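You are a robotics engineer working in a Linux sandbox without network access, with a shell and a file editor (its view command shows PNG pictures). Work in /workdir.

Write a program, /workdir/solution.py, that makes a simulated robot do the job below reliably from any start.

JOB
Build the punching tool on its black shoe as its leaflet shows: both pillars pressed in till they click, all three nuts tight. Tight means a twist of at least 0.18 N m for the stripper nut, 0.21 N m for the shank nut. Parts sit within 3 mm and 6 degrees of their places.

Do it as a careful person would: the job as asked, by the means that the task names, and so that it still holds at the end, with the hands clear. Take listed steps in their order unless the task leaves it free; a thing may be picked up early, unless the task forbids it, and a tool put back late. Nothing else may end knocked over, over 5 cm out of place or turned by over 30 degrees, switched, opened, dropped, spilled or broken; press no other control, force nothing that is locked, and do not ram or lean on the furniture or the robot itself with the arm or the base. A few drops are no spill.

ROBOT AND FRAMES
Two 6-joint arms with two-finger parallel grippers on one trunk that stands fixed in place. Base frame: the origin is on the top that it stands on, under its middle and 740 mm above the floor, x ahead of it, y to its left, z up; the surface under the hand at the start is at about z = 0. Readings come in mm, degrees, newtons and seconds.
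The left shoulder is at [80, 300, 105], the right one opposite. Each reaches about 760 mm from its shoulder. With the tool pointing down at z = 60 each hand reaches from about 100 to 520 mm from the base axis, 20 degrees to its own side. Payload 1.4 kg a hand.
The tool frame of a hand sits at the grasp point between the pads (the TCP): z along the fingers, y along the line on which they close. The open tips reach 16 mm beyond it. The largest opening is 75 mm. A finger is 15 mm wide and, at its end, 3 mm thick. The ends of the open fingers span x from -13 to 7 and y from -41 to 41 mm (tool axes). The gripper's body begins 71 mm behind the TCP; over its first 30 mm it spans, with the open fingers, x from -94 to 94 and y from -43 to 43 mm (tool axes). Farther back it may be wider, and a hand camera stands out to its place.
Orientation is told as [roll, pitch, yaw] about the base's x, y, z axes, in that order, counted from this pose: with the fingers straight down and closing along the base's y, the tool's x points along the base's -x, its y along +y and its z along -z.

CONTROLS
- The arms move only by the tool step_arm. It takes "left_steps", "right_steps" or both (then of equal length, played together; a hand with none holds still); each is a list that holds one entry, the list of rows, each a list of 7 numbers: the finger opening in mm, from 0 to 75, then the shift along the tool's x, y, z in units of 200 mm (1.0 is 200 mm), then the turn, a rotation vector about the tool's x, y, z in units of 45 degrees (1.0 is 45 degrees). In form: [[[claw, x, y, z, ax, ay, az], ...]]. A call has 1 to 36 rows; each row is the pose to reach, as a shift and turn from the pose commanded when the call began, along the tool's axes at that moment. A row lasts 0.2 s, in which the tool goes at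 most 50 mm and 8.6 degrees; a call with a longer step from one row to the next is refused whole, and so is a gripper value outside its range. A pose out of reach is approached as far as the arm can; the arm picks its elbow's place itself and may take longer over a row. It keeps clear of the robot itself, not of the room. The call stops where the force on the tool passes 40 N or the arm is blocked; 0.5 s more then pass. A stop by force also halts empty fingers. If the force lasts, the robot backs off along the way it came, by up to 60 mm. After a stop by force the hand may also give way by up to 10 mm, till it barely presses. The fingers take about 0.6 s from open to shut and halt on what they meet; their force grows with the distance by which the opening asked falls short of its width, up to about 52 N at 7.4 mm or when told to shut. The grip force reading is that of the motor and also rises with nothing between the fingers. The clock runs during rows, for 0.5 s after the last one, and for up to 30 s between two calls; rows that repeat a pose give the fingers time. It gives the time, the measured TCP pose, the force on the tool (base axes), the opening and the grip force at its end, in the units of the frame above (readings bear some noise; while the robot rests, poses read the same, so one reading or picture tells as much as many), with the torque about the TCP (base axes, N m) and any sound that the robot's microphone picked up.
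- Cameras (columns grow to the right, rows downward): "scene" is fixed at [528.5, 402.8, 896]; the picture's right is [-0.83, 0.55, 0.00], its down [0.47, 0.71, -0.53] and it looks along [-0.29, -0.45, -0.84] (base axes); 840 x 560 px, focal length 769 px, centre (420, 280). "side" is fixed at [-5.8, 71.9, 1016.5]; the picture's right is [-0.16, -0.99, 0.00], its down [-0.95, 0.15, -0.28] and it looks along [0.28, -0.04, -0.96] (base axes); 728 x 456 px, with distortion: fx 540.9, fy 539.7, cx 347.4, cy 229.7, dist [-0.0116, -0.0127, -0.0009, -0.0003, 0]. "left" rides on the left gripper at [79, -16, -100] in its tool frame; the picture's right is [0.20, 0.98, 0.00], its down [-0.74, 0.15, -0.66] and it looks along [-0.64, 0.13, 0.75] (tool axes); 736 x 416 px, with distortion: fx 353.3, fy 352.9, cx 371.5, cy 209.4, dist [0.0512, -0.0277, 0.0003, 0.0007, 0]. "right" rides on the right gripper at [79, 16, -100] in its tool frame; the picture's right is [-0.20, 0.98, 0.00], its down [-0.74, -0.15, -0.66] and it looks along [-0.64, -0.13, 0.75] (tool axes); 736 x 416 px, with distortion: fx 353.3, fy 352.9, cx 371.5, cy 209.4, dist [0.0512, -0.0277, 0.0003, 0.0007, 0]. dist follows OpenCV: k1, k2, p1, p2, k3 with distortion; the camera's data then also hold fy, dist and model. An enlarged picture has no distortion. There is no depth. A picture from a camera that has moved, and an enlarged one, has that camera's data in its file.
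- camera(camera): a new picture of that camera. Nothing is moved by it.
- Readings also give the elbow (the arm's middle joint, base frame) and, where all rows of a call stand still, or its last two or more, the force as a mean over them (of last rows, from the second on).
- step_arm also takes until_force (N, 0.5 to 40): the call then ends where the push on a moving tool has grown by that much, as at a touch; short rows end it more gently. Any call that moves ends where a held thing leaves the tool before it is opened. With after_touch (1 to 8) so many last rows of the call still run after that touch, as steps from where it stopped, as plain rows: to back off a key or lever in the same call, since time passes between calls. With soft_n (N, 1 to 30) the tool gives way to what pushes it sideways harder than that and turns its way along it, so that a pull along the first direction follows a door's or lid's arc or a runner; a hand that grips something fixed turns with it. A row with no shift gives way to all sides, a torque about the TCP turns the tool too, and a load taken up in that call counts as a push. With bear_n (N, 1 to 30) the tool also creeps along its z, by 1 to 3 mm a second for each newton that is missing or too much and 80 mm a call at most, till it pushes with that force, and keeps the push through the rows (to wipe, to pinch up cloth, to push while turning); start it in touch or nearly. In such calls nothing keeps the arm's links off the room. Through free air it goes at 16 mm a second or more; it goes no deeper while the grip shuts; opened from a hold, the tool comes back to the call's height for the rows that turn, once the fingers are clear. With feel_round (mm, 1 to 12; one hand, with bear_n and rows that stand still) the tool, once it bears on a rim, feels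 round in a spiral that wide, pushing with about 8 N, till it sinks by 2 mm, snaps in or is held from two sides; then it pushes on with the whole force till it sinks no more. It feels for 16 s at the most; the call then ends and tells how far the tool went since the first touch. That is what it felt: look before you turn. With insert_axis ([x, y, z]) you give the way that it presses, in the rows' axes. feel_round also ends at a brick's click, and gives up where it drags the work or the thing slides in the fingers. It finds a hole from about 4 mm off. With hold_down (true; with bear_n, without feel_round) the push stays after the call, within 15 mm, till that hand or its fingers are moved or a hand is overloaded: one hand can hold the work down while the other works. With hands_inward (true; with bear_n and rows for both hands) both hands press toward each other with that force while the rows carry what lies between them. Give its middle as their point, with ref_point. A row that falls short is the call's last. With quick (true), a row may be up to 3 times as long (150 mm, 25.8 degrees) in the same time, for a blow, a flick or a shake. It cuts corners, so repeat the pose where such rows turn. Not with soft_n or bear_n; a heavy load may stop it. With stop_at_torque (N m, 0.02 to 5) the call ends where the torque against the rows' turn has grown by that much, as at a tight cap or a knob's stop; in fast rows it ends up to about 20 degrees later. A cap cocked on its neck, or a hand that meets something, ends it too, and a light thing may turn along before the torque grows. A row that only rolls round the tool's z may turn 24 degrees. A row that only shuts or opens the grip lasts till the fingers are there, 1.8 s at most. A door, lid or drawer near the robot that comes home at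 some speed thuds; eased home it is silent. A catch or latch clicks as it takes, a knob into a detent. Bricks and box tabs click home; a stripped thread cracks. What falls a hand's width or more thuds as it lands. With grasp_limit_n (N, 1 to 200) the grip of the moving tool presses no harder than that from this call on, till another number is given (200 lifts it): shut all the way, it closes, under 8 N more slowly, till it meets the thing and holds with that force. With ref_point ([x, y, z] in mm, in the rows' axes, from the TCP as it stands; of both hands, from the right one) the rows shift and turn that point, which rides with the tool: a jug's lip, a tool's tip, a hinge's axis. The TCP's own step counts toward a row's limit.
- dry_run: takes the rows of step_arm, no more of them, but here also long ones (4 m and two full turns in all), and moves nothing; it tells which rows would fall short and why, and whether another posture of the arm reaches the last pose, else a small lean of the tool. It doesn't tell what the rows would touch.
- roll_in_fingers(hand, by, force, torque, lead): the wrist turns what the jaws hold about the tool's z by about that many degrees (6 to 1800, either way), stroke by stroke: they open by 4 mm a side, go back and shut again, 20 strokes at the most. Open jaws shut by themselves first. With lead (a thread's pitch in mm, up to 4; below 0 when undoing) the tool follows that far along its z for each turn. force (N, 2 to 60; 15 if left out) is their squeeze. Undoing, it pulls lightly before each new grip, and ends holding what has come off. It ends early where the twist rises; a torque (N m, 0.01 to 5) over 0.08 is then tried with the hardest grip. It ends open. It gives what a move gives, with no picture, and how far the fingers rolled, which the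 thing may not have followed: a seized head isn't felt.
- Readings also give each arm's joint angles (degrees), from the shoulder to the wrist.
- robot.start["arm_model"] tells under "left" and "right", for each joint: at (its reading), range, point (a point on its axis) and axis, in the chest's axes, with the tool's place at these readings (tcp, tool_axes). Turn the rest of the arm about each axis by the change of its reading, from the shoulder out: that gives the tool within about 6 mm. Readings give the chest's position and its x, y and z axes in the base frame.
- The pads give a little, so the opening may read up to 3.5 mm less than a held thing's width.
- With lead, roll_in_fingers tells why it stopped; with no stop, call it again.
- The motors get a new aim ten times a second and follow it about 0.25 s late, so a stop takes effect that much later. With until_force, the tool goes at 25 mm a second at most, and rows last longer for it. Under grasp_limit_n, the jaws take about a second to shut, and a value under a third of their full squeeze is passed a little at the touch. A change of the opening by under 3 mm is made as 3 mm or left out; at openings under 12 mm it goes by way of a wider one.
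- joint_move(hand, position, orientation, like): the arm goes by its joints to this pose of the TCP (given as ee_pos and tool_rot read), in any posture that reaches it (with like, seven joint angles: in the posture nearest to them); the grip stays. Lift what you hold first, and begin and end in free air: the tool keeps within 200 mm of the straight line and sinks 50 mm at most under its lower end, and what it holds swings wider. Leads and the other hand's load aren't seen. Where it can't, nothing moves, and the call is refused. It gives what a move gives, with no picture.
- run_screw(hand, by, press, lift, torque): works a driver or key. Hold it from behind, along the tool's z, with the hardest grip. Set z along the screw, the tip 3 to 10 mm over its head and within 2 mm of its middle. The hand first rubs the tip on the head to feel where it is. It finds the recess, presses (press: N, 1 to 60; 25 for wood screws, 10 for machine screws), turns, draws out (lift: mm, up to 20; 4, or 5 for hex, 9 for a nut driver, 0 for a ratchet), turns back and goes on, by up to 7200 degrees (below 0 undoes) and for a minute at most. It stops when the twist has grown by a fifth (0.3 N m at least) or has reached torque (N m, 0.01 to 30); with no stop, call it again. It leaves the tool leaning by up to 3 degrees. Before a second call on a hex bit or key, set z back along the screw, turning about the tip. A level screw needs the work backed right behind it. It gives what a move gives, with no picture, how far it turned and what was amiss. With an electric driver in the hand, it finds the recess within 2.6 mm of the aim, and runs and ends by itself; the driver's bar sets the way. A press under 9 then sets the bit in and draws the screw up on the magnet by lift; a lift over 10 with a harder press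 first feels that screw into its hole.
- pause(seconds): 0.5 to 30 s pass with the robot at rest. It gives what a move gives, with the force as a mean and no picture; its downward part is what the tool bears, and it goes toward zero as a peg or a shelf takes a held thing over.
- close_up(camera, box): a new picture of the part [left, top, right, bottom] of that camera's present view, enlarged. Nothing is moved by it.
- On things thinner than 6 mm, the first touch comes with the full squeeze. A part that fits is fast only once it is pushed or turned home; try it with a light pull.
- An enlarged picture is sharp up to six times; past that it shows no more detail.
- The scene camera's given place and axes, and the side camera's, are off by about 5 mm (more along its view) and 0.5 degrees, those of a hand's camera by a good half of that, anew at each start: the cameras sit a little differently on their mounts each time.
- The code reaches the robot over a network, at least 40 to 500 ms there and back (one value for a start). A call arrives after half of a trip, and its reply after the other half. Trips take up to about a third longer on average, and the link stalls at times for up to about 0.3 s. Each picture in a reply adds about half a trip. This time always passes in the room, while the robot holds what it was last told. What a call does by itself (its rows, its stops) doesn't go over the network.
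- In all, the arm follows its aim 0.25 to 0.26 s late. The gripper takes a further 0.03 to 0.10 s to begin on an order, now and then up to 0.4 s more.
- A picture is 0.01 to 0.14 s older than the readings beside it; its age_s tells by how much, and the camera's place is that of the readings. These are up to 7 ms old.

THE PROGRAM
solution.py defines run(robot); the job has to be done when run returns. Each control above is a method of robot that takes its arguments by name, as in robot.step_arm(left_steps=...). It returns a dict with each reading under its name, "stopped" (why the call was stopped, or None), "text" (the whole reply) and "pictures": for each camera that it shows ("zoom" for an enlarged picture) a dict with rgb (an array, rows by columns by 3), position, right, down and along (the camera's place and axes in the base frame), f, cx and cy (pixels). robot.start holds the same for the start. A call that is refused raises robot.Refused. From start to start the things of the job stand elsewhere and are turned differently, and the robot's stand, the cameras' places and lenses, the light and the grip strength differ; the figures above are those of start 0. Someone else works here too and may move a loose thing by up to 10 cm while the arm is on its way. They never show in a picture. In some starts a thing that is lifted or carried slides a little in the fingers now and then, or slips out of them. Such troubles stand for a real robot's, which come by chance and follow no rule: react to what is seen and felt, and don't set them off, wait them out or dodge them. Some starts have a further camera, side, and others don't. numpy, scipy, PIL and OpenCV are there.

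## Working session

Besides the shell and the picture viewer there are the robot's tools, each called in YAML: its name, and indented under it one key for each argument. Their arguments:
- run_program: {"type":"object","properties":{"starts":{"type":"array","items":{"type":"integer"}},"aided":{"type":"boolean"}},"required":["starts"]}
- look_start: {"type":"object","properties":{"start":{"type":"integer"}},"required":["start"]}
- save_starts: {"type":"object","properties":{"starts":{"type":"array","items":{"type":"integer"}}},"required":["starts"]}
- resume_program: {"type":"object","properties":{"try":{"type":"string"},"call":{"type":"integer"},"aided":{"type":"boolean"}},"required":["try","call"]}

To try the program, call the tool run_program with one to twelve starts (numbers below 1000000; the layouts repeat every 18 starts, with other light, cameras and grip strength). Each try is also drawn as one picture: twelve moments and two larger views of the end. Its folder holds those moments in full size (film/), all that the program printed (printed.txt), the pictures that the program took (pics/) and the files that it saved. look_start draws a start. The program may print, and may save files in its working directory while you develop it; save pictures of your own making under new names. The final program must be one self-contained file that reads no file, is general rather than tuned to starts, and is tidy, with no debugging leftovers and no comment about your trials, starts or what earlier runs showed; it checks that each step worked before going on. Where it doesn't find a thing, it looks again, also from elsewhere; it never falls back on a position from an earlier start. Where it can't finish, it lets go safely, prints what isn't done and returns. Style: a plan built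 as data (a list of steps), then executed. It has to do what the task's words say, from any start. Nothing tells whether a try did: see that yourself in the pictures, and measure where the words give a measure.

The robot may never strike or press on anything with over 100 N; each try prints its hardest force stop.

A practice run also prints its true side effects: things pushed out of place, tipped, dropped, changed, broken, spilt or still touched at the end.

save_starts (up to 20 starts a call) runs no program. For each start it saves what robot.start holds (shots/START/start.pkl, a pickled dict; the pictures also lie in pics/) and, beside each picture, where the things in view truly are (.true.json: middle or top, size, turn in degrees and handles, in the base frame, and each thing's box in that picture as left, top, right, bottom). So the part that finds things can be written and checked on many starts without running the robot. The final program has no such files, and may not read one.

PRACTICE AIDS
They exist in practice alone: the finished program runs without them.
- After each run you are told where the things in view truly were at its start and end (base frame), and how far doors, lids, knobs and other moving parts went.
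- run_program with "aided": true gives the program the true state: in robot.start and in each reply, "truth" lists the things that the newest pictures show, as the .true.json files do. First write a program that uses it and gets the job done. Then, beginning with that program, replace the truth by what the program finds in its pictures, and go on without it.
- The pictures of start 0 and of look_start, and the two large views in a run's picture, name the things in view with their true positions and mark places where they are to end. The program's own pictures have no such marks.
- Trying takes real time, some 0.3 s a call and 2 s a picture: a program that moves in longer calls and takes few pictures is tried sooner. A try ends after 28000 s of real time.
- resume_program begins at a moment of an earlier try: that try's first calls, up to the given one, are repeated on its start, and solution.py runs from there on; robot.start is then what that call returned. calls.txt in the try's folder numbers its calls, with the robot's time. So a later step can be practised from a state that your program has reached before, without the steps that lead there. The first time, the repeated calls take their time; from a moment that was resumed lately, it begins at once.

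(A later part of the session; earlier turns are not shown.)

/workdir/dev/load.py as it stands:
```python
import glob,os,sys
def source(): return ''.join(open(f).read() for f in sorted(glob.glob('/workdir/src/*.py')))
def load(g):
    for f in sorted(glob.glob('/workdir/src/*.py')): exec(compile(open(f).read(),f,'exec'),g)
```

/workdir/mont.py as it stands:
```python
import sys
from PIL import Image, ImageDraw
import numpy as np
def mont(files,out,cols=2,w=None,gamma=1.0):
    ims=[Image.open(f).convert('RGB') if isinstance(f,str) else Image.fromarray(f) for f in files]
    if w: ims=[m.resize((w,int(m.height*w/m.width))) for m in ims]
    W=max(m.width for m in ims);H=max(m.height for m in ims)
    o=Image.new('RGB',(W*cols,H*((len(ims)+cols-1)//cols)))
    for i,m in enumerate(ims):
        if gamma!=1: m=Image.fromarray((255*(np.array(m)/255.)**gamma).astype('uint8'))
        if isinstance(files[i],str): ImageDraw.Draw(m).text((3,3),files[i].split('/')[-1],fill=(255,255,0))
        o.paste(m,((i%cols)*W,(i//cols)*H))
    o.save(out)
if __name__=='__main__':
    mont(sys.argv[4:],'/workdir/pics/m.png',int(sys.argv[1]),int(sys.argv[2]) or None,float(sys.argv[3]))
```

```bash
cd /workdir; cat src/d_view.py src/b_shape.py; cat dev/ph.py; cat dev/last.sh dev/span.sh; dev/last.sh 075 2
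```

```text
# ---------------------------------------------------------------- pictures and fitting shapes to them

class Lens:
    """A camera without its picture. pose is the camera's: x right, y down, z ahead."""

    def __init__(self, picture):
        self.f, self.centre = picture['f'], np.array([picture['cx'], picture['cy']]) - .5
        self.size = np.array(picture['rgb'].shape[1::-1])
        axes = np.array([picture['right'], picture['down'], picture['along']]).T
        self.pose = self.given = pose_of(Rotation.from_matrix(axes).as_matrix(), picture['position'])
        self.screens = []  # (shape, its pose from the camera, margin) of the robot's own parts
        self.greys = []  # the table's colour in the wide views so far

    def project(self, points):
        """Pixels of points that are given in the camera's frame."""
        return self.f * points[..., :2] / np.maximum(points[..., 2:], 1.) + self.centre

    def box_round(self, points, margin):
        """The part of the picture, for a close-up, that holds the points and margin mm round them."""
        pixels = self.project(points)
        low, high = pixels.min(0).clip(0, self.size), pixels.max(0).clip(0, self.size)
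        span = high - low + 2 * margin * self.f / max(np.median(points[:, 2]), 50)
        half = self.size / 2 * np.clip((span / self.size).max(), 1 / 6, 1)
        middle = ((low + high) / 2).clip(half, self.size - half)
        return np.rint(np.r_[middle - half, middle + half]).astype(int).tolist()

    def shows(self, points, screens=(), border=3, whole=False):
        pixels = self.project(points)
        seen = (points[:, 2] > 10) & ((pixels > border) & (pixels < self.size - 1 - border)).all(1)
        for shape, pose, margin in () if whole else [*self.screens, *screens]:
            if seen.any():
                back = inv(pose)
                seen[seen] = ~shape.hides(back[:3, 3], carry(back, points[seen]), margin)
        return seen

    def outline(self, shape, pose, screens=(), whole=False):
        """The visible edge points of a shape at a pose (from the camera), their pixels and normals."""
        points, tangents = shape.edges(inv(pose)[:3, 3])
        ahead = carry(pose, points)
        seen = slice(None) if whole else self.shows(ahead, screens)
        points, ahead, tangents = points[seen], ahead[seen], tangents[seen] @ pose[:3, :3].T
        along = tangents[:, :2] - ahead[:, :2] * tangents[:, 2:] / ahead[:, 2:]
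        keep = norm(along, axis=1) > .25
        return points[keep], ahead[keep], unit(along[keep, ::-1] * [-1, 1])


def cells_of(pixels, scale, chart):
    """Rows and columns of the pixels in a chart that has cells of scale x scale pixels and a rim of one cell."""
    cells = np.rint((pixels - scale // 2) / scale + 1).astype(int)
    return cells[..., 1].clip(0, chart.shape[0] - 1), cells[..., 0].clip(0, chart.shape[1] - 1)


TINTS = np.float32([[0, 1, 0], [1, -1, 1], [0, 0, -1]])  # from red, green and blue to brightness, redness, yellowness


class View(Lens):
    """One picture, free of distortion."""

    def __init__(self, picture):
        super().__init__(picture)
        rgb = picture['rgb']
        if picture.get('dist') is not None:
            lens = np.array([[self.f, 0, self.centre[0]], [0, picture['fy'], self.centre[1]], [0, 0, 1]])
            plain = lens.copy()
            plain[1, 1] = self.f
            rgb = cv2.undistort(rgb, lens, np.array(picture['dist'], float), None, plain)
        self.image = np.log(rgb.astype(np.float32) + 14)
        self.grey = np.median(self.image[:len(rgb) // 2:5, ::5] @ TINTS, (0, 1))  # the table's colour
        self.answers = {}

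    def find_edges(self, pixels, normals, reach):
        """For each pixel, the offset along its normal to the likeliest edge, and that edge's clearness."""
        stride = max(1., reach / 14)
        count = int(np.ceil(reach / stride)) + 3
        image = self.blurred(.6 * round(stride) + .15)
        offsets = np.arange(-count, count + 1) * stride
        grid = (pixels[:, None, None] + offsets[:, None, None] * normals[:, None, None]
                + np.arange(-3, 4)[:, None] * stride * (normals[:, ::-1] * [1, -1])[:, None, None])
        grid = grid.reshape(len(pixels), -1, 2).astype(np.float32)
        samples = cv2.remap(image, grid, None, cv2.INTER_LINEAR, borderMode=cv2.BORDER_REPLICATE)
        profile = samples.reshape(len(pixels), len(offsets), -1, 3).mean(2)
        slope = norm(profile[:, 2:] - profile[:, :-2], axis=2)
        before, middle, after = slope[:, :-2], slope[:, 1:-1], slope[:, 2:]
        floor = max(.045, 2.2 * np.percentile(slope, 30))
        clear = np.where((middle >= before) & (middle > after), middle ** 2 / (middle ** 2 + floor ** 2), 0)
        offsets = offsets[2:-2]
        best = np.argmax(clear * middle ** .25 * np.exp(-.7 * (offsets / reach) ** 2), 1)
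        pick = np.arange(len(pixels)), best
        bend = np.minimum(before[pick] - 2 * middle[pick] + after[pick], -1e-6)
        return offsets[best] + stride * np.clip((before[pick] - after[pick]) / (2 * bend), -.5, .5), clear[pick]

    def blurred(self, sigma):
        if sigma not in self.answers:
            self.answers[sigma] = cv2.GaussianBlur(self.image, (0, 0), sigma)
        return self.answers[sigma]

    def tints(self):
        """The colour of each pixel."""
        return self.blurred(1.15) @ TINTS - self.grey

    def has_colour(self, colour, zoom):
        """A chart of the pixels that have this colour; steel also has to shine out of its surroundings."""
        off = self.tints() - np.float32(colour)
        same = (abs(off[..., 0]) < .65) & (norm(off[..., 1:], axis=2) < .1 + .3 * norm(colour[1:]))
        if colour is STEEL:
            same &= cv2.morphologyEx(off[..., 0], cv2.MORPH_TOPHAT, np.ones((int(28 * zoom),) * 2)) > .14
        return np.pad(same.astype(np.float32), 1)

    def edge_maps(self, scale):
        """How clearly an edge runs through each cell of scale x scale pixels, for 8 directions."""
        if ('edges', scale) not in self.answers:
            image = cv2.GaussianBlur(self.image, (0, 0), .55 * scale + .25)
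            image = image[scale // 2::scale, scale // 2::scale]
            gx, gy = (cv2.Sobel(image, cv2.CV_32F, k, 1 - k) / 4 for k in (1, 0))
            floor = max(.08, 2.5 * float(np.median(norm(gx, axis=2))))
            maps = []
            for angle in np.arange(8) * np.pi / 8:
                cos, sin = np.float32(np.cos(angle)), np.float32(np.sin(angle))
                across = ((gx * cos + gy * sin) ** 2).sum(2)
                along = ((gy * cos - gx * sin) ** 2).sum(2)
                clear = (across - 2 * along).clip(0) / (across + along + floor ** 2)
                maps.append(np.pad(clear - .5 * cv2.blur(clear, (11, 11)), 1))
            self.answers['edges', scale] = np.array(maps, np.float32)
        return self.answers['edges', scale]

    def edge_score(self, pixels, normals, scale):
        """Looks up the edge maps; pixels outside the picture count as no edge."""
        direction = np.rint(np.arctan2(normals[..., 1], normals[..., 0]) * 8 / np.pi).astype(int) % 8
        maps = self.edge_maps(scale)
        return maps[direction, *cells_of(pixels, scale, maps[0])]

    def best_slide(self, outlines, reach):
        """The shift in the picture, of up to reach pixels, that lays the outlines best on its edges."""
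        pixels = self.project(np.vstack([o[1] for o in outlines]))
        normals = np.vstack([o[2] for o in outlines])
        if len(pixels) < 8:
            return np.zeros(2)
        thin, scale = 1 + len(pixels) // 260, int(np.clip(reach // 22, 2, 6))
        steps = np.arange(-int(reach / scale), int(reach / scale) + 1) * scale
        slides = np.stack(np.meshgrid(steps, steps), -1).reshape(-1, 2)
        score = self.edge_score(pixels[::thin] + slides[:, None], normals[::thin], scale).mean(1)
        return slides[np.argmax(score * (1 - .2 * (norm(slides, axis=1) / reach) ** 2))].astype(float)


class FixedCamera:
    """A camera that stands in the room."""

    def __init__(self, robot, name):
        self.name, self.lens = name, Lens(robot.start['pictures'][name])
        self.eye = self.lens.given

    def locate(self, view):
        view.pose = self.eye


def sides(pixels):
    """Which points of an outline lie in its left, its right, its front and its rear half."""
    offsets = pixels - pixels.mean(0)
    along, across = np.linalg.svd(offsets, full_matrices=False)[2] @ offsets.T
    return [sign * (2 * way - way.min() - way.max()) >= 0 for way in (across, along) for sign in (-1, 1)]


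class Sighting:
    """A shape in a view; place(x) gives its pose from the camera for the unknowns x."""

    def __init__(self, view, shape, screens, place):
        self.view, self.shape, self.place, self.screens = view, shape, place, screens
        self.support, self.count = 0., 0  # the share of its outline's points that lie on edges, and their number
        self.hits = self.places = None  # for each point, how well it does, and where it is across the view in mm

    def even_support(self, leeway):
        """The support, cut down where it rests on edges that fall together, or on one half of the outline."""
        if not self.support:
            return 0.
        weights = 1 / KDTree(self.places).query_ball_point(self.places, 1.3, return_length=True)
        halves = [np.average(self.hits[side], weights=weights[side]) + leeway for side in sides(self.places)]
        return min(self.support, np.average(self.hits, weights=weights) + .06, *halves)

    def outline(self, x):
        return self.view.outline(self.shape, self.place(x), self.screens)

    def equations(self, x, reach, slide=None):
        """Rows of the linearised fit in mm: their gradients, misses and clearness."""
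        view, pose = self.view, self.place(x)
        points, ahead, normals = self.outline(x)
        self.count, self.support = len(points), 0.
        if len(points) < 4:
            return np.zeros((0, len(x))), np.zeros(0), np.zeros(0), np.zeros(0)
        size = ahead[:, 2] / view.f
        if slide is None:
            miss, clear = view.find_edges(view.project(ahead), normals, max(2., reach / np.median(size)))
        else:
            miss, clear = normals @ slide, np.ones(len(points))
        push = np.c_[normals, -np.sum(normals * ahead[:, :2], 1) / ahead[:, 2]] @ pose[:3, :3]
        back = inv(pose)
        change = np.array([back @ self.place(x + step) - np.eye(4) for step in np.eye(len(x)) * 1e-5]) * 1e5
        twist = np.c_[change[:, :3, 3], change[:, 2, 1], change[:, 0, 2], change[:, 1, 0]]
        self.hits, self.places = clear * (abs(miss) < np.maximum(1.2, .5 / size)), view.project(ahead) * size.mean()
        self.support = self.hits.mean()
        return np.c_[push, np.cross(points, push)] @ twist.T, miss * size, clear, np.hypot(.2, .5 * size)


def joint_support(sightings, least):
    """The support of several sightings together; it counts for less if they have fewer than least points."""
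    return sum(s.support * s.count for s in sightings) / max(sum(s.count for s in sightings), least)


NARROW = (3., 2., 1.2, .8, .6)
WIDE = (6., 4.5, *NARROW)


def fit(sightings, start, spread, search=0., reaches=NARROW):
    """Moves the unknowns till the shapes lie on the pictures' edges.

    spread is how uncertain the start is (deviations or a covariance), search how far in mm the
    shapes may lie from it in the pictures. Gives the unknowns and their covariance.
    """
    start = np.array(start, float)
    prior = inv(np.diag(np.square(spread)) if np.ndim(spread) == 1 else spread)
    x, known = start, prior
    for reach in ([None] if search else []) + list(reaches):
        slides = {}
        for view in {s.view for s in sightings} if reach is None else ():
            outlines = [s.outline(x) for s in sightings if s.view is view]
            depths = np.concatenate([o[1][:, 2] for o in outlines])
            if len(depths):
                slides[view] = view.best_slide(outlines, search * view.f / np.median(depths))
        rows = [s.equations(x, reach, slides.get(s.view)) for s in sightings]
        share = np.concatenate([np.full(len(r[1]), 25 / (25 + len(r[1]))) for r in rows])
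        gradient, miss, clear, noise = (np.concatenate(column) for column in zip(*rows))
        step = np.zeros(len(x))
        for narrowing in (1., .6, .4, .3):
            scale = np.maximum(noise, (reach or 8.) * narrowing)
            left = miss - gradient @ step
            weight = share * clear / (1 + (left / scale) ** 2) ** 2 / np.maximum(noise, .4 * scale) ** 2
            known = prior + gradient.T @ (weight[:, None] * gradient)
            step = np.linalg.solve(known, prior @ (start - x) + gradient.T @ (weight * miss))
        x = x + step
    for sighting in sightings:
        sighting.equations(x, .6)
    return x, inv(known)


# ---------------------------------------------------------------- shapes

class Shape:
    """A body of cones and convex hulls, with the edges that a camera can see on it."""

    def __init__(self, pitch=2.):
        self.pitch = pitch
        self.cones, self.hulls = [], []
        self.points, self.tangents, self.bulges = np.zeros((0, 3)), np.zeros((0, 3)), np.zeros(0)
        self.corners = np.zeros((0, 3))

    def add_edge(self, points, tangents, bulge=0.):
        """With a bulge, the points are the middle of a round wire, and its outline is the edge."""
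        self.bulges = np.r_[self.bulges, np.full(len(points), bulge)]
        self.points = np.vstack([self.points, points])
        self.tangents = np.vstack([self.tangents, np.broadcast_to(tangents, points.shape)])
        return self

    def spaced(self, a, b):
        count = max(2, int(norm(b - a) / self.pitch))
        return a + np.outer((np.arange(count) + .5) / count, b - a)

    def line(self, *corners):
        corners = np.array(corners, float)
        for a, b in zip(corners, corners[1:]):
            self.add_edge(self.spaced(a, b), unit(b - a))
        return self

    def ring(self, radius, z, x=0., y=0., bulge=0., weight=1):
        angle = np.linspace(0, 2 * np.pi, weight * max(14, int(7 * radius / self.pitch)), endpoint=False)
        cos, sin = np.cos(angle), np.sin(angle)
        return self.add_edge(np.c_[x + radius * cos, y + radius * sin, z + 0 * cos],
                             np.c_[-sin, cos, 0 * cos], bulge)

    def lathe(self, profile, x=0., y=0., rings=None):
        """A turned body from (radius, z) pairs; rings picks the pairs that show as an edge."""
        for k, (radius, z) in enumerate(profile):
            if rings is None or k in rings:
                self.ring(radius, z, x, y)
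            box = [(x + i * radius, y + j * radius, z) for i in (-1, 1) for j in (-1, 1)]
            self.corners = np.vstack([self.corners, box])
        self.cones += [(x, y, z0, r0, z1, r1)
                       for (r0, z0), (r1, z1) in zip(profile, profile[1:]) if z1 > z0]
        return self

    def hull(self, corners):
        corners = np.array(corners, float)
        self.hulls.append(np.unique(ConvexHull(corners).equations.round(5), axis=0))
        self.corners = np.vstack([self.corners, corners])
        return self

    def block(self, low, high, edges=True):
        corners = np.array(list(itertools.product(*zip(low, high))), float)
        for a, b in itertools.combinations(corners, 2):
            if edges and np.sum(a != b) == 1:
                self.line(a, b)
        return self.hull(corners)

    def hides(self, eye, points, swell=0.):
        """Which points the body hides from the eye, all in the body's own frame."""
        hidden = np.zeros(len(points), bool)
        way = eye - points
        with np.errstate(divide='ignore', invalid='ignore'):
            for planes in self.hulls:
                outside = points @ planes[:, :3].T + planes[:, 3] - swell
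                rate = way @ planes[:, :3].T + 1e-9
                cut = -outside / rate
                hidden |= (np.where(rate < 0, cut, 0).max(1).clip(0)
                           < np.where(rate > 0, cut, 1).min(1).clip(None, 1))
            for x, y, z0, r0, z1, r1 in self.cones:
                ends = (np.array([[z0 - swell], [z1 + swell]]) - points[:, 2]) / (way[:, 2] + 1e-9)
                first, last = ends.min(0).clip(0), ends.max(0).clip(None, 1)
                slope = (r1 - r0) / (z1 - z0)
                dx, dy = points[:, 0] - x, points[:, 1] - y
                radius, growth = r0 + swell + slope * (points[:, 2] - z0), slope * way[:, 2]
                a = way[:, 0] ** 2 + way[:, 1] ** 2 - growth ** 2
                b = dx * way[:, 0] + dy * way[:, 1] - radius * growth
                t = np.stack([first, last, np.clip(-b / a, first, last)])
                inside = a * t * t + 2 * b * t + dx * dx + dy * dy - radius ** 2 < 0
                hidden |= (first < last) & inside.any(0)
        return hidden

    def edges(self, eye):
        """Points and tangents of the edges and outlines that are in view of the eye."""
        points = [self.points + self.bulges[:, None] * unit(np.cross(self.tangents, eye - self.points))]
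        tangents = [self.tangents]
        for x, y, z0, r0, z1, r1 in self.cones:
            cos = (r0 + (r1 - r0) * (eye[2] - z0) / (z1 - z0)) / (np.hypot(eye[0] - x, eye[1] - y) + 1e-9)
            for sign in (-1, 1) if abs(cos) < 1 and z1 - z0 > 2.5 else ():
                angle = np.arctan2(eye[1] - y, eye[0] - x) + sign * np.arccos(cos)
                a, b = (np.array([x + r * np.cos(angle), y + r * np.sin(angle), z])
                        for r, z in ((r0, z0), (r1, z1)))
                points.append(self.spaced(a, b))
                tangents.append(np.broadcast_to(unit(b - a), points[-1].shape))
        points, tangents = np.vstack(points), np.vstack(tangents)
        seen = ~self.hides(eye, points, -.2)
        return points[seen], tangents[seen]

    def distance(self, points):
        """Distance of the points from the body (a lower bound near corners), below 0 inside."""
        out = np.full(points.shape[:-1], np.inf)
        for planes in self.hulls:
            out = np.minimum(out, (points @ planes[:, :3].T + planes[:, 3]).max(-1))
        for x, y, z0, r0, z1, r1 in self.cones:
            radial = np.hypot(points[..., 0] - x, points[..., 1] - y) - max(r0, r1)
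            axial = abs(points[..., 2] - (z0 + z1) / 2) - (z1 - z0) / 2
            out = np.minimum(out, np.where((radial > 0) & (axial > 0), np.hypot(radial, axial),
                                           np.maximum(radial, axial)))
        return out
from harness import *
def pic(run,n):
    d=json.load(open(f'/workdir/runs/{run}/pics/{n:03d}_zoom.json'));d['rgb']=np.array(Image.open(f'/workdir/runs/{run}/pics/{n:03d}_zoom.png').convert('RGB'));return d
class Fake:
    Refused=Exception
    def __init__(s,st,run): s.start=pickle.load(open(f'/workdir/shots/{st}/start.pkl','rb'));s.run=run;s.n=1
    def close_up(s,**k): return {'pictures':{'zoom':pic(s.run,s.n)}}
def setup(st,run):
    r=Fake(st,run);c=Cell(r)
    for a,n in zip(c.arms,sorted(int(f.split('/')[-1][:-9]) for f in glob.glob(f'/workdir/runs/{run}/pics/*zoom.png'))): r.n=n;c.calibrate_mount(a)
    return r,c
if __name__=='__main__':
  ims=[]
  for st,k,ns in((148,1,(640,644,647)),(151,0,(899,903,906))):
    r,c=setup(st,f'063_start{st}');a=c.arms[k]
    for n in ns:
        r.n=n;v=c.snap(a,np.zeros((2,3)))
        if n==ns[0]:
            tilt=angle_between(a.tool[:3,2],-UP);g=min((g for g in grasps_for(PUNCH)),key=lambda g:abs(g.tilt-tilt));print('tilt',tilt/DEG,g.tilt/DEG)
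        hold=inv(g.hand);middle=hold[:3,:3]@PUNCH.middle+hold[:3,3];o=[]
        for sw,opt in [(0,([4,2,4,.008,.015,.015],4))]+[(s,([8,1,8,.008,.15,.015],16,WIDE)) for s in np.linspace(-.3,.3,7)]:
            s=Sighting(v,PUNCH.shape,(),lambda x:inv(a.mount)@about(middle,x)@hold);x,_=fit([s],[0,0,0,0,sw,0],*opt)
            o.append((s.support-.15*abs(x[4]),s.count,x))
        print(st,n,[(round(float(p),2),q,round(float(x[4]),2)) for p,q,x in o])
        for j,x in enumerate((o[0][2],max(o[1:],key=lambda t:t[0])[2])):
            f=f'/tmp/h{n}_{j}.png';Image.fromarray(judged(v,PUNCH.shape,a.tool@about(middle,x)@hold)).save(f);ims.append(f)
  os.system('/workdir/dev/py /workdir/mont.py 4 460 1 '+' '.join(ims))
#!/bin/bash
# last.sh run k : k-th last picture of each start
f=(); for d in /workdir/runs/$1_start*; do p=$(ls $d/pics/*.png $d/pics/*.jpg 2>/dev/null | sort -V | tail -$2 | head -1); n=/tmp/${d##*start}.${p##*.}; cp $p $n; f+=($n); done
/workdir/dev/py /workdir/mont.py ${3:-4} ${4:-460} .7 "${f[@]}"
#!/bin/bash
# span.sh run from to cols width [every]
f=(); i=0; for p in $(ls /workdir/runs/$1/pics/*.png | sort -V); do n=$(basename $p); n=$((10#${n%%_*})); if [ $n -ge $2 -a $n -le $3 ]; then [ $((i % ${6:-1})) = 0 ] && f+=($p); i=$((i+1)); fi; done
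echo ${#f[@]}; /workdir/dev/py /workdir/mont.py ${4:-5} ${5:-360} .7 "${f[@]}"
```

View /workdir/pics/m.png

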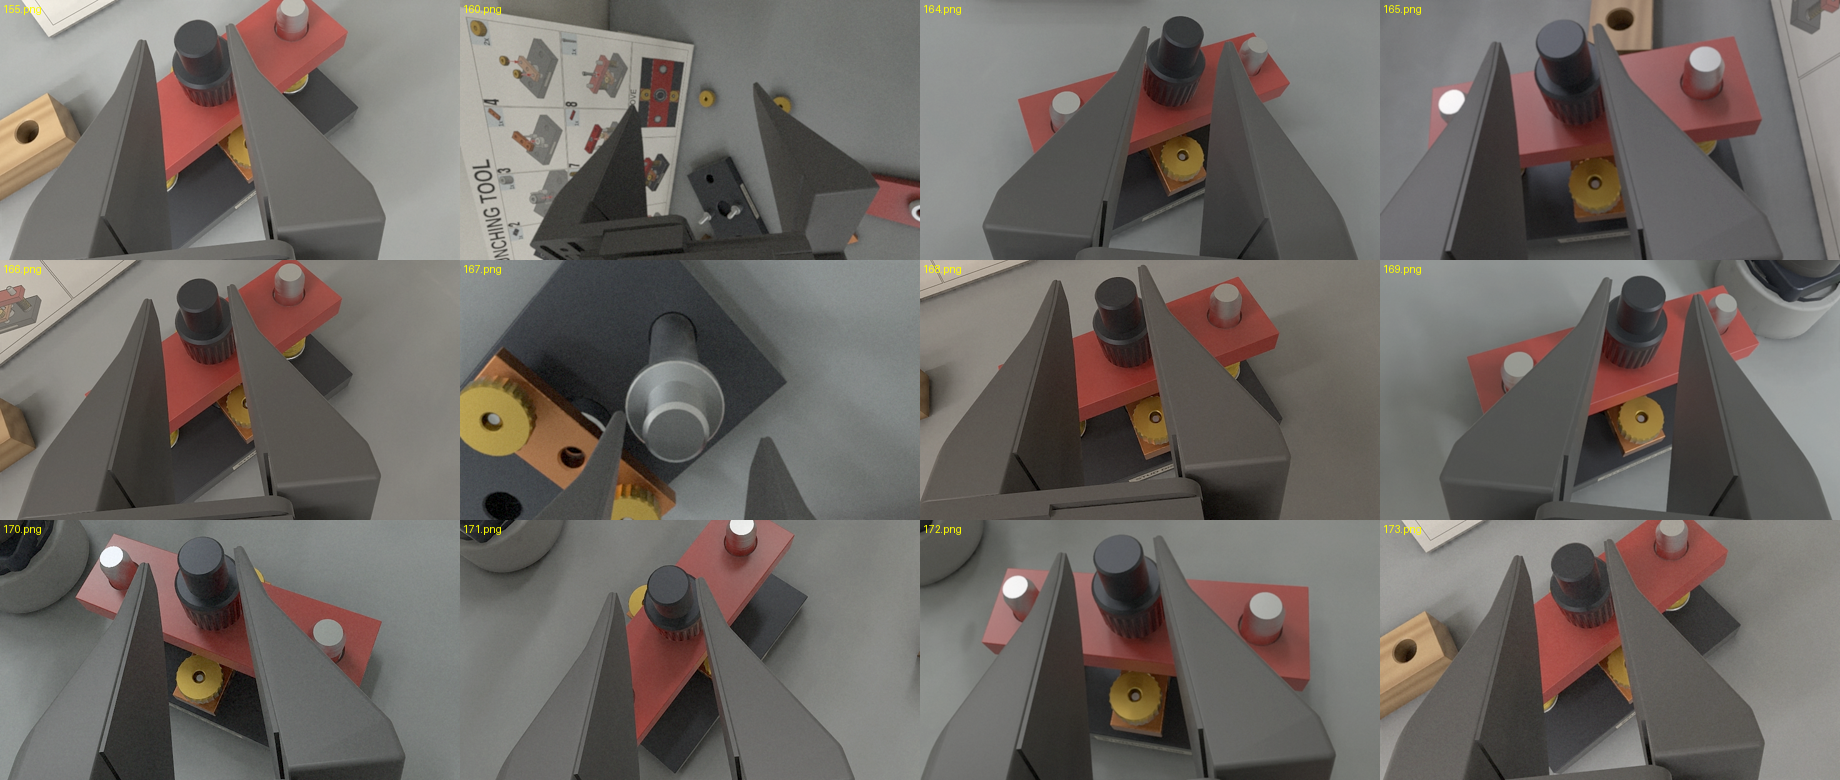

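save_starts:
  starts: [167]

```text
shots/167: start.pkl, pics/000_scene.true.json, pics/000_right.true.json, pics/000_left.true.json, pics/000_side.true.json
```

```bash
cd /workdir; cat dev/harness.py; cat dev/holds.py; cat dev/looks.sh; ls dev; cat dev/stub.py; ls runs | tail -60; df -h /workdir
```

```text
"""Practice only: logging proxy, overlays, checkpoints, truth."""
import sys,pickle,json,glob,time,os,io
sys.path.insert(0,'/workdir/dev');sys.path.insert(0,'/workdir')
from load import load
load(globals())
from mont import mont
from PIL import Image
np.set_printoptions(suppress=True,linewidth=200,precision=2)
LOG=None;DRY=0;G=globals()
def log(*a):
    global LOG
    if LOG is None: LOG=open('log.txt','a')
    print(*a,file=LOG,flush=True)
def say(*a): print(*a,flush=True);log('>>',*a)
class Proxy:
    def __init__(s,robot): s.r=robot;s.start=robot.start;s.Refused=robot.Refused;s.n=0;s.truth=[];s.t=robot.start.get('time_s',0);s.last=robot.start;s.real=0
    def __getattr__(s,name):
        f=getattr(s.r,name)
        def call(**kw):
            t=time.time();r=f(**kw);s.n+=1;s.real+=time.time()-t
            if 'truth' in r and r.get('pictures'): s.truth=r['truth']
            if 'time_s' in r:
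                s.t=r['time_s'];s.last=r;h=kw.get('hand') or ('left' if 'left_steps' in kw else 'right')
                extra=[l for l in r['text'].split('\n') if not l.startswith(('time_s','left_','right_','chest')) and 'joints allow' not in l]
                log(s.n,name,h,'t',s.t,'rows',len(kw.get(h+'_steps',[[]])[0]),{k:v for k,v in kw.items() if 'steps' not in k and k not in('hand','position','orientation')} or '',r[h+'_ee_pos'],r[h+'_tool_rot'],'F',r[h+'_force'],'T',r[h+'_ft_torque'],'w',r[h+'_width'],r[h+'_grip_force'],r['stopped'] or '',' | '.join(extra))
            elif name=='dry_run':
                s.n-=DRY
                if 'every row' not in r['text']: log(s.n,'VET',r['text'][:250].replace('\n',' '))
            else: log(s.n,name,kw)
            return r
        return call
KINDS={k.name:k for k in G.values() if isinstance(k,Kind)}
KINDS['row of the leaflets']=BACKDROP
NAMES={'die shoe':SHOE,'die spring':SPRING,'round die':DIE,'stripper bar':BAR,'punch plate':PLATE,'round punch':PUNCH,'guide pillar':PILLAR,'stripper nut':NUT,'shank nut':SHANK}
def true_pose(t):
    k=NAMES[t['name']];c=t['centre'];yaw=t['yaw']*DEG
    if t['tilt']>45:
        p=on_table(k.lying,0,0,yaw+(np.pi if k is SHANK else 0));m=p[:3,:3]@k.middle+p[:3,3];return shift(c[0]-m[0],c[1]-m[1])@p
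    return shift(c[0],c[1],t['foot_top_z'][0])@turn('z',yaw+(np.pi/2 if k is BAR else 0))
def truth_things(truth):
    out=[Thing(NAMES[t['name']],true_pose(t)) for t in truth if t['name'] in NAMES]
    p=[t for t in out if t.kind is PUNCH][0].pose[:3,3]
    return out+[Thing(RACK,on_table(RACK.standing,p[0],p[1],np.pi/2)),Thing(LEAFLET,shift(p[0]+115,p[1]-199)),Thing(LEAFLET,shift(p[0]+112,p[1]+395))]
def layout_truth(n):
    T={}
    for f in glob.glob(f'/workdir/shots/{n%18}/pics/*.true.json'):
        for t in json.load(open(f))['things']: T[(t['name'],tuple(t['centre']))]=t
    return list(T.values())
def start_number(): return int(os.getcwd().split('start')[-1].split('_')[0])
def rgb_of(view,gamma=.7): return np.ascontiguousarray((255*((np.exp(view.image)-14).clip(0,255)/255)**gamma).astype('uint8'))
def draw(im,view,shape,pose,screens=(),col=(0,255,0)):
    p,a,n=view.outline(shape,pose,screens)
    for u in view.project(a): cv2.circle(im,(int(u[0]*16),int(u[1]*16)),14,col,-1,cv2.LINE_AA,4)
    return im
CUR={}
def watch():
    f0=G['fit']
    def fit(sightings,start,*a,**k):
        x,C=f0(sightings,start,*a,**k)
        if CUR.get('mute'): return x,C
        os.makedirs('fits',exist_ok=True);n=CUR['robot'].n
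        for v in {s.view for s in sightings}:
            im=CUR['im'] if CUR.get('view') is v else rgb_of(v)
            for s in sightings:
                if s.view is v: draw(im,v,s.shape,s.place(x),s.screens)
            CUR['im'],CUR['view']=im,v
            Image.fromarray(im).save('fits/%04d.jpg'%n,quality=88)
        pickle.dump([(s.view.pose,s.place(x),s.support,next((k.name for k in KINDS.values() if k.shape is s.shape),None),s.view.screens[0][1] if s.view.screens else None) for s in sightings],open('fits/%04d.pkl'%n,'ab'))
        log('   fit',x[:3],np.degrees(x[3:6]),'sd',np.sqrt(np.diag(C))[:3],'sup',[(round(s.support,2),s.count) for s in sightings])
        return x,C
    G['fit']=fit
    s0=Cell.snap
    def snap(cell,camera,*a,**k):
        v=s0(cell,camera,*a,**k);os.makedirs('snaps',exist_ok=True);w=copy.copy(v);w.image=None;w.answers={}
        jpg=cv2.imencode('.png',np.rint(np.exp(v.image)-14).clip(0,255).astype('uint8'))[1] if CUR.get('keep',True) else None
        with open('snaps/%04d_%s.pkl'%(CUR['robot'].n,sys._getframe(1).f_code.co_name),'wb') as f: P(f).dump((cell,w,jpg,camera.name,CUR.get('subject')))
        return v
    Cell.snap=snap
    l0=Cell.look_at
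    def look_at(cell,arm,thing,*a,**k):
        CUR['subject']=thing;m=thing.middle;r=l0(cell,arm,thing,*a,**k);log('LOOK',thing.kind.name,m,thing.middle-m,r,thing.propped);CUR['subject']=None;return r
    Cell.look_at=look_at
    c0=Cell.check_seat
    def check_seat(cell,arm,thing,lead_in,looks):
        CUR['subject']=thing;m=CUR.get('mute');CUR['mute']=True;r=c0(cell,arm,thing,lead_in,looks);CUR['mute']=m;log('   doubts',[(round(float(d[0])+.35,2),round(d[1])) for d in looks]);log('SEAT',thing.kind.name,r,thing.seat is not None);CUR['subject']=None;return r
    Cell.check_seat=check_seat
    n0=G['next_leg']
    def next_leg(*a):
        t=time.time();l=n0(*a);log('LEG',l.thing.kind.name,l.arm.name,'tilt',round(l.grasp.tilt/DEG),'cost',round(l.cost,1),'seat' if l.end.seat is not None else l.end.pose[:3,3],'%.0fs'%(time.time()-t));return l
    G['next_leg']=next_leg
    p0=Arm.play
    def play(arm,*a,**k):
        r=p0(arm,*a,**k);i=CUR.get('ins')
        if i and i.arm is arm and arm.held is i.thing and i.height<i.lead_in+8: log('   AT',(inv(i.cell.shoe.pose@i.seat)@arm.held.pose)[:3,3].round(1),sys._getframe(1).f_code.co_name)
        return r
    Arm.play=play
    i0=Insertion.__init__
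    def init(s,*a): i0(s,*a);CUR['ins']=s
    Insertion.__init__=init
    m0=Cell.settle
    def settle(*a):
        m=CUR.get('mute');CUR['mute']=True;r=m0(*a);CUR['mute']=m;log('   settle',round(r[0],2));return r
    Cell.settle=settle
class P(pickle.Pickler):
    def persistent_id(s,o):
        if isinstance(o,Proxy): return 'robot'
        if isinstance(o,Kind): return o.name
class U(pickle.Unpickler):
    def persistent_load(s,p): return CUR.get('robot') if p=='robot' else KINDS[p]
    def find_class(s,m,n): return G[n] if n in G and m in('harness','__main__','builtins','dbg') and isinstance(G[n],type) else super().find_class(m,n)
def save(cell,tag,extra=None):
    r=CUR['robot'];os.makedirs('ck',exist_ok=True)
    with open('ck/%04d_%s.pkl'%(r.n,tag),'wb') as f: P(f).dump((r.n,r.t,cell,extra))
    say('ck',r.n,tag,'t',r.t,'real',round(time.time()-CUR['t0']),'in calls',round(r.real))
def restore(path):
    n,t,cell,extra=U(open(glob.glob('/workdir/runs/'+path)[0],'rb')).load()
    if CUR.get('robot'): CUR['robot'].n=n
    for a in cell.arms: a.__dict__.setdefault('heard','');hasattr(a.lens,'greys') or setattr(a.lens,'greys',list(greys_of(path.split('/')[0],a.name)));a.__dict__.setdefault('barred',np.zeros((0,6)))
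    cell.__dict__.setdefault('anchor',levelled(cell.shoe) if hasattr(cell.shoe,'propped') else None)
    cell.__dict__.setdefault('tried',[]);cell.__dict__.setdefault('seats',[])
    for t in cell.things: t.__dict__.setdefault('propped',False);t.__dict__.setdefault('trust',.1)
    return cell,extra
def load_snap(path):
    cell,v,png,name,thing=U(open(glob.glob('/workdir/runs/'+path)[0],'rb')).load()
    cell.__dict__.setdefault('tried',[]);cell.__dict__.setdefault('seats',[])
    for t in cell.things: t.__dict__.setdefault('trust',0.)
    v.image=np.log(cv2.imdecode(png,1).astype(np.float32)+14)
    if 'grey' not in v.__dict__: v.grey=np.median(v.image[:len(v.image)//2:5,::5]@TINTS,(0,1)) if 'scan' in path or name not in SHOULDERS else np.median(greys_of(path.split('/')[0],name),0)
    return cell,v,name,thing
@functools.cache
def greys_of(run,name): return [s[2].grey for s in itertools.islice(snaps(run+'/snaps/*_scan.pkl'),20) if s[3]==name]
def begin(robot):
    CUR['robot']=Proxy(robot);CUR['t0']=time.time();watch();return CUR['robot']
def off(arm,goal): 
    e=inv(goal)@arm.tool;return np.r_[arm.tool[:3,3]-goal[:3,3],np.degrees(step_of(e)[3:])]
def gauge(c,T):
    S=[t for t in T if t.kind is SHOE][0].pose
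    if S[:2,0]@c.shoe.pose[:2,0]<0: S=S@turn('z',np.pi)
    return c.shoe.pose@inv(S)
def report(c,T):
    Gg=gauge(c,T);o=['G%s'%np.rint(step_of(Gg)[[0,1,5]]*[1,1,573]).astype(int)]
    for t in c.things:
        L=[x for x in T if x.kind is t.kind]
        if L and t.kind is not SHOE and t.seat is None:
            x=min(L,key=lambda x:norm(x.middle-t.middle));d=t.middle-Thing(t.kind,Gg@x.pose).middle
            o.append('%s%s%s%s'%(t.kind.name.split()[-1][:5] if t.kind is not SHANK else 'shank','P'*int(t.propped),np.rint(d).astype(int),'' if not t.on_its_side else 'a%d'%(angle_between(t.pose[:3,2],x.pose[:3,2])/DEG)))
    return ' '.join(o)
def judged(v,shape,pose,screens=(),im=None,gamma=.7):
    im=rgb_of(v,gamma) if im is None else im
    p,a,n=v.outline(shape,inv(v.pose)@pose,screens)
    if len(p)<2: return im
    size=a[:,2]/v.f;px=v.project(a);miss,clear=v.find_edges(px,n,max(2.,.6/np.median(size)));ok=clear*(abs(miss)<np.maximum(1.2,.5/size))
    for u,k in zip(px,ok): cv2.circle(im,(int(u[0]*16),int(u[1]*16)),18,(int(255*(1-k)),int(255*k),0),-1,cv2.LINE_AA,4)
    return im
def snaps(pat,kinds=None):
    for f in sorted(glob.glob('/workdir/runs/'+pat)):
        f=f[len('/workdir/runs/'):];cell,v,name,thing=load_snap(f)
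        if kinds is None or (thing and thing.kind in kinds): yield f,cell,v,name,thing
def true_for(f,cell,thing):
    T=truth_things(layout_truth(int(f.split('start')[1].split('/')[0].split('_')[0])));Gg=gauge(cell,T)
    return min([Thing(t.kind,Gg@t.pose) for t in T if t.kind is thing.kind],key=lambda t:norm(t.middle-thing.middle))

import traceback
def drive(robot,ck=None,first=0,last=99):
    rec=bool(ck and "trouble" in ck)
    robot=begin(robot);CUR['keep']=True
    if ck: cell,first=restore(ck)
    else: cell=Cell(robot)
    notes=[]
    for k,step in list(enumerate(PLAN))[first:last]:
        log('STEP',k,step.what)
        for attempt in range(ATTEMPTS):
            try:
                if attempt or rec: rec=False;G['recover'](cell)
                if attempt==2: G['check_parts'](cell)
                step.action(cell,*step.arguments);break
            except Exception as e:
                if not isinstance(e,Trouble): log(traceback.format_exc())
                say('!',k,robot.n,str(e)[:100],'/'.join(f.name for f in traceback.extract_tb(e.__traceback__)[1:5]))
                os.makedirs('ck',exist_ok=True)
                with open('ck/%04d_trouble.pkl'%robot.n,'wb') as f: P(f).dump((robot.n,robot.t,cell,k))
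        else:
            say('GAVE UP at',k,step.what)
            with contextlib.suppress(Trouble,robot.Refused): G['recover'](cell)
            return cell
        os.makedirs('ck',exist_ok=True)
        with open('ck/%04d_s%02d.pkl'%(robot.n,k+1),'wb') as f: P(f).dump((robot.n,robot.t,cell,k+1))
        log('ck',robot.n,k+1,'t',robot.t,'real',round(time.time()-CUR['t0']))
        if k==1: log(report(cell,truth_things(layout_truth(start_number()))))
    say('DONE t',robot.t,'real',round(time.time()-CUR['t0']));return cell

def inject(plan):
    """plan: {kind name: share of the carry}; lets the part fall once there."""
    p0=Arm.play
    def play(arm,aims,*a,**k):
        if arm.held and arm.held.kind.name in plan and sys._getframe(3).f_code.co_name=='travel':
            n=max(1,round(len(aims)*plan.pop(arm.held.kind.name)));p0(arm,aims[:n],*a,**k)
            t=arm.held;arm.held=None;cell=sys._getframe(3).f_locals['self']
            say('DROP',t.kind.name,CUR['robot'].n,np.rint(carry(inv(cell.shoe.pose),t.middle[None])[0]).astype(int))
            p0(arm,arm.aim[None],arm.width+6);arm.held=t;return p0(arm,arm.aim[None],0)
        return p0(arm,aims,*a,**k)
    Arm.play=play
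def random_drops(count):
    rng=np.random.default_rng(start_number());names=[k.name for k in STOCK if k.grips]
    inject({n:rng.uniform(.1,1) for n in rng.choice(names,count,replace=False)})
from harness import *
pat,part,parts=sys.argv[1],int(sys.argv[2]),int(sys.argv[3]);N=collections.Counter()
for d in sorted(glob.glob('/workdir/runs/'+pat))[part::parts]:
    run=d.split('/')[-1]
    for tag in sys.argv[4:]:
      for f,cell,v,name,thing in snaps(run+'/snaps/*[0-9]_%s.pkl'%tag):
        arm=[a for a in cell.arms if a.name==name][0];N[tag]+=1;n=f.split('/')[-1][:4];t0=time.time()
        try:
            if tag=='check_seat':
                cell.snap=lambda *a:v;D=[];r=cell.check_seat(arm,thing,[s.arguments[3] for s in PLAN if s.action is mount and s.arguments[0] is thing.kind][0],D)
                if not r: print(run[-3:],n,'seat',thing.kind.name,r,[round(d[0]) for d in D],'%.1fs'%(time.time()-t0))
            else:
                g=arm.gripped;check_hold(arm,v)
                if arm.gripped is not g: s=step_of(inv(g)@arm.gripped);print(run[-3:],n,'slid',arm.held.kind.name,s[:3].round(),(s[3:]/DEG).round())
        except Trouble as e: print(run[-3:],n,e)
print(N)
#!/bin/bash
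# looks.sh run from to [pattern]
awk -v a=$2 -v b=$3 '/^[0-9]+ /{n=$1} n>=a&&n<=b{ if($1=="settle") s=$2; else if($1=="LOOK") print n,s,$0; else if($1~/^(LEG|SEAT|>>|STEP|doubts)/) print n,$0}' /workdir/runs/$1/log.txt | grep -E "${4:-.}" | sed -E 's/LOOK //; s/([0-9])\.[0-9]* *([] -])/\1 \2/2g; s/ +/ /g; s/\[ /[/g; s/ \]/]/g; s/True/T/g; s/False/F/g; s/stripper //; s/punch plate/plate/'
__pycache__
armerr.py
at.sh
build.py
cal1.py
cal2.py
data.py
dbg.py
dims.py
dims2.py
dims3.py
ed.py
fing.py
firsts.py
frc.py
harness.py
holds.py
jv.py
kin.py
last.sh
lay.py
lay2.py
lay3.py
lay4.py
lg.sh
load.py
looks.sh
marks.py
marks2.py
marks3.py
marks4.py
moved.py
near.py
o1.txt
o2.txt
obs.pkl
p2.py
p3.py
p4.py
p5.py
p6.py
p7.py
ph.py
pl.py
plans.sh
plot.py
punch_snaps.json
py
raw.py
refit.py
reg.py
reg2.py
reguess.py
rep.py
seats.py
seats2.py
span.sh
stub.py
stub_drop.py
t1.py
t10.py
t11.py
t12.py
t13.py
t14.py
t15.py
t16.py
t17.py
t18.py
t19.py
t2.py
t20.py
t21.py
t22.py
t23.py
t24.py
t25.py
t26.py
t27.py
t28.py
t29.py
t3.py
t30.py
t31.py
t32.py
t33.py
t4.py
t5.py
t6.py
t7.py
t8.py
t9.py
x0.py
xp.py
import sys;sys.path.insert(0,'/workdir/dev')
from harness import *
def run(robot): drive(robot)
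055_start117
056_start120
056_start121
056_start122
056_start123
056_start124
056_start125
056_start128
056_start133
057_start121
057_start122
057_start123
057_start124
057_start125
057_start128
057_start133
057_start144
058_start123
059_start124
060_start133
061_start124
062_start133
063_start145
063_start146
063_start147
063_start148
063_start149
063_start150
063_start151
063_start152
063_start153
065_start145
066_start154
066_start155
066_start156
066_start157
066_start158
066_start159
066_start160
066_start161
066_start162
066_start163
069_start160
070_start160
071_start154
072_start160
073_start160
074_start160
075_start155
075_start160
075_start164
075_start165
075_start166
075_start167
075_start168
075_start169
075_start170
075_start171
075_start172
075_start173
Filesystem      Size  Used Avail Use% Mounted on
/dev/vda        252G   12G   70G  15% /
```

```bash
cd /workdir; cat runs/075_start167/printed.txt; ls runs/075_start167/pics | grep png | tr '\n' ' ' | sed 's/_zoom.png//g'; echo; dev/span.sh 075_start167 60 160 8 230
```

```text
stand the first pillar in its bore: the left arm was stopped on its way (None)
stand the first pillar in its bore: the left arm was stopped on its way (None)
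stand the first pillar in its bore: the pillar is not found
stand the first pillar in its bore: the pillar is not found
stand the first pillar in its bore: the pillar is not found
stand the first pillar in its bore: the fingers missed the pillar
stand the first pillar in its bore: the fingers missed the pillar
stand the first pillar in its bore: the fingers missed the pillar
Not done: stand the first pillar in its bore; press the first pillar till it clicks; stand the second pillar in its bore; press the second pillar till it clicks; slip the first spring over its pillar; slip the second spring over its pillar; slide the punch plate onto the pillars; drop the punch through the plate; put on the shank nut; tighten the shank nut; take the hands clear
000_left.png 000_right.png 000_scene.png 000_side.png 001 004 008 009 010 011 016 020 023 027 031 035 038 045 049 053 057 061 065 070 077 080 084 087 091 094 1002 1007 100 1010 1013 1016 1019 1023 1026 1029 1032 1035 1038 1041 1044 1049 104 1052 1055 1058 1061 1064 1067 1070 1075 1078 107 1082 1085 1088 1091 1094 1097 1102 1105 1108 110 1111 1114 1117 1124 1128 1131 1136 1141 1144 1147 114 1150 1153 1156 1159 1162 1165 1168 1171 1174 1179 117 1182 1185 1189 1192 1195 1198 1203 1206 1209 1212 1215 1218 121 1221 1224 1227 1233 1236 1241 1244 1247 124 1252 1257 1260 1263 1266 1269 1272 1275 1278 1281 1284 1287 128 1290 1293 1297 1302 1305 1308 1311 1314 1317 1320 1325 1328 132 1331 1334 1337 1340 1343 1347 1350 1353 1358 135 1361 1364 1367 1370 1373 1376 1379 1386 1389 138 1392 1397 1402 1405 1408 1411 1414 1417 1421 1424 1427 142 1430 1433 1436 1439 1444 1447 1450 1453 1456 1459 145 1462 1465 1468 1471 1476 1479 1484 1487 1490 1494 1499 1502 1505 1508 1513 1518 1521 1524 1527 152 1530 1533 1536 1539 1542 1545 1548 1553 1558 1561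 1564 1567 156 1573 1576 1579 1582 1587 1590 1593 1596 1601 1604 1607 160 1610 1613 1616 1619 1624 1627 1630 1633 1638 163 1643 1646 1652 1657 1660 1665 1668 1673 1676 1679 167 1684 1687 1694 1697 1700 1705 170 1710 1713 1716 1717 1732 1735 1738 1741 1744 174 1750 1755 1758 1761 1764 1767 1770 1773 1776 1779 1782 1785 1788 1793 1796 1799 1802 1805 1808 1811 1814 1819 181 1822 1825 1828 182 1832 1835 1838 1841 1844 1847 1852 1855 1858 1863 1868 1871 1874 1877 1880 1883 1886 1889 188 1892 1895 1898 1901 1904 1909 1912 1915 1918 1921 1925 1928 1933 1936 1939 193 1942 1945 1948 1954 1959 1962 1965 1968 196 1971 1976 1981 1984 1987 1990 1993 1996 2000 2003 2006 2009 2012 2015 2018 2023 2026 2029 2032 2035 2038 2041 2044 2047 2052 2055 2058 2061 2064 2067 2072 2077 207 2080 2085 2088 2092 2095 2098 2101 2104 2107 2125 212 219 225 230 233 242 247 253 257 261 273 280 341 342 348 352 355 368 373 376 435 442 447 450 461 464 467 470 474 477 480 483 486 489 494 497 503 506 509 513 516 519 523 526 529 532 535 538 541 546 549 552 555 559 562 567 570 574 577 580 583 587 590 593 596 601 604 609 612 616 621 624 629 632 636 639 642 645 657 660 663 666 669 672 677 683 686 689 692 695 698 704 707 712 715 718 721 724 729 732 735 738 741 744 747 753 756 759 762 765 768 771 774 779 784 787 790 793 796 799 802 805 808 811 814 819 825 828 831 834 837 847 850 855 856 859 862 866 869 872 873 876 879 882 887 892 895 898 901 905 908 911 914 917 920 923 926 929 934 937 940 943 946 949 952 958 961 964 967 970 973 976 980 983 986 991 994 997 
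26
```

View /workdir/pics/m.png

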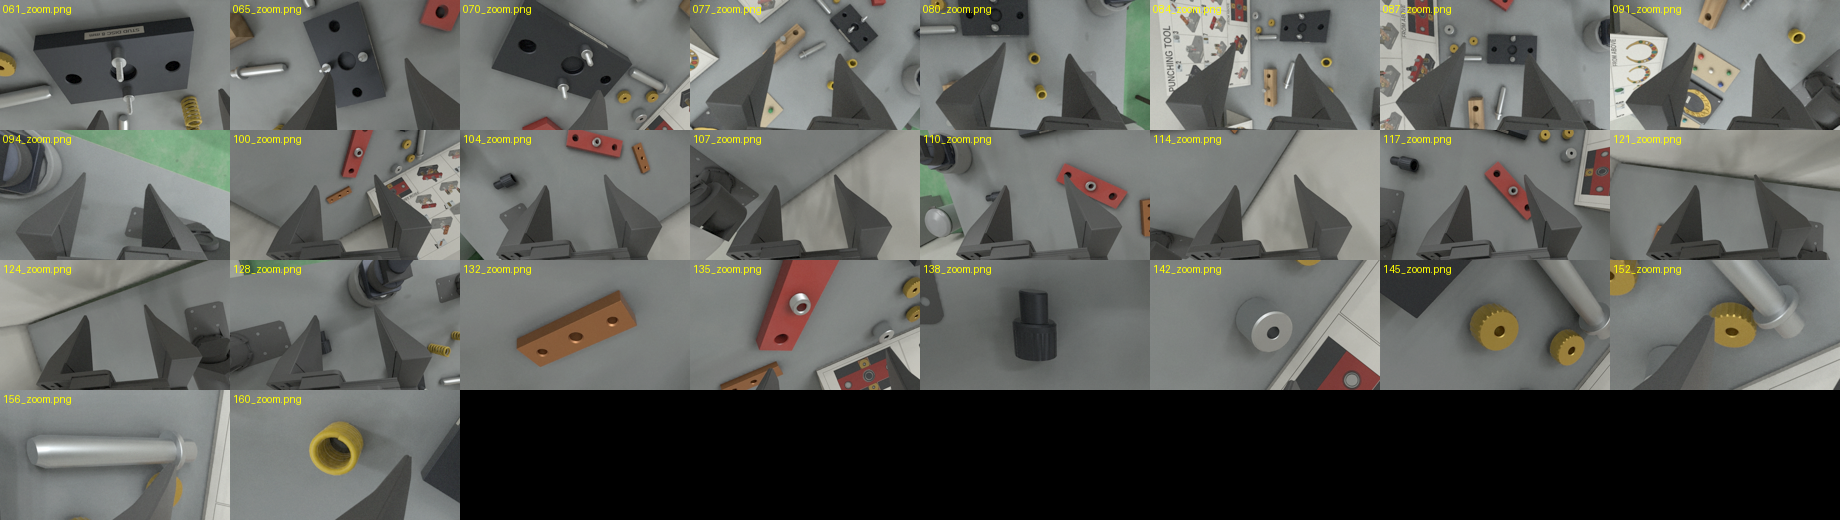

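```bash
cd /workdir; P=/workdir/runs/075_start167/pics; dev/py /workdir/mont.py 3 610 .7 $P/{163,167,170,174,435,442,447,450,461}_zoom.png; grep -n "" runs/075_start167/calls.txt | sed -n 1,8p | cut -c1-200
```

```text
1:1 0.2 s close_up
2:2 1.0 s dry_run
3:3 3.3 s step_arm
4:4 3.7 s close_up
5:5 4.4 s dry_run
6:6 7.0 s step_arm
7:7 7.3 s close_up
8:8 7.9 s close_up
```

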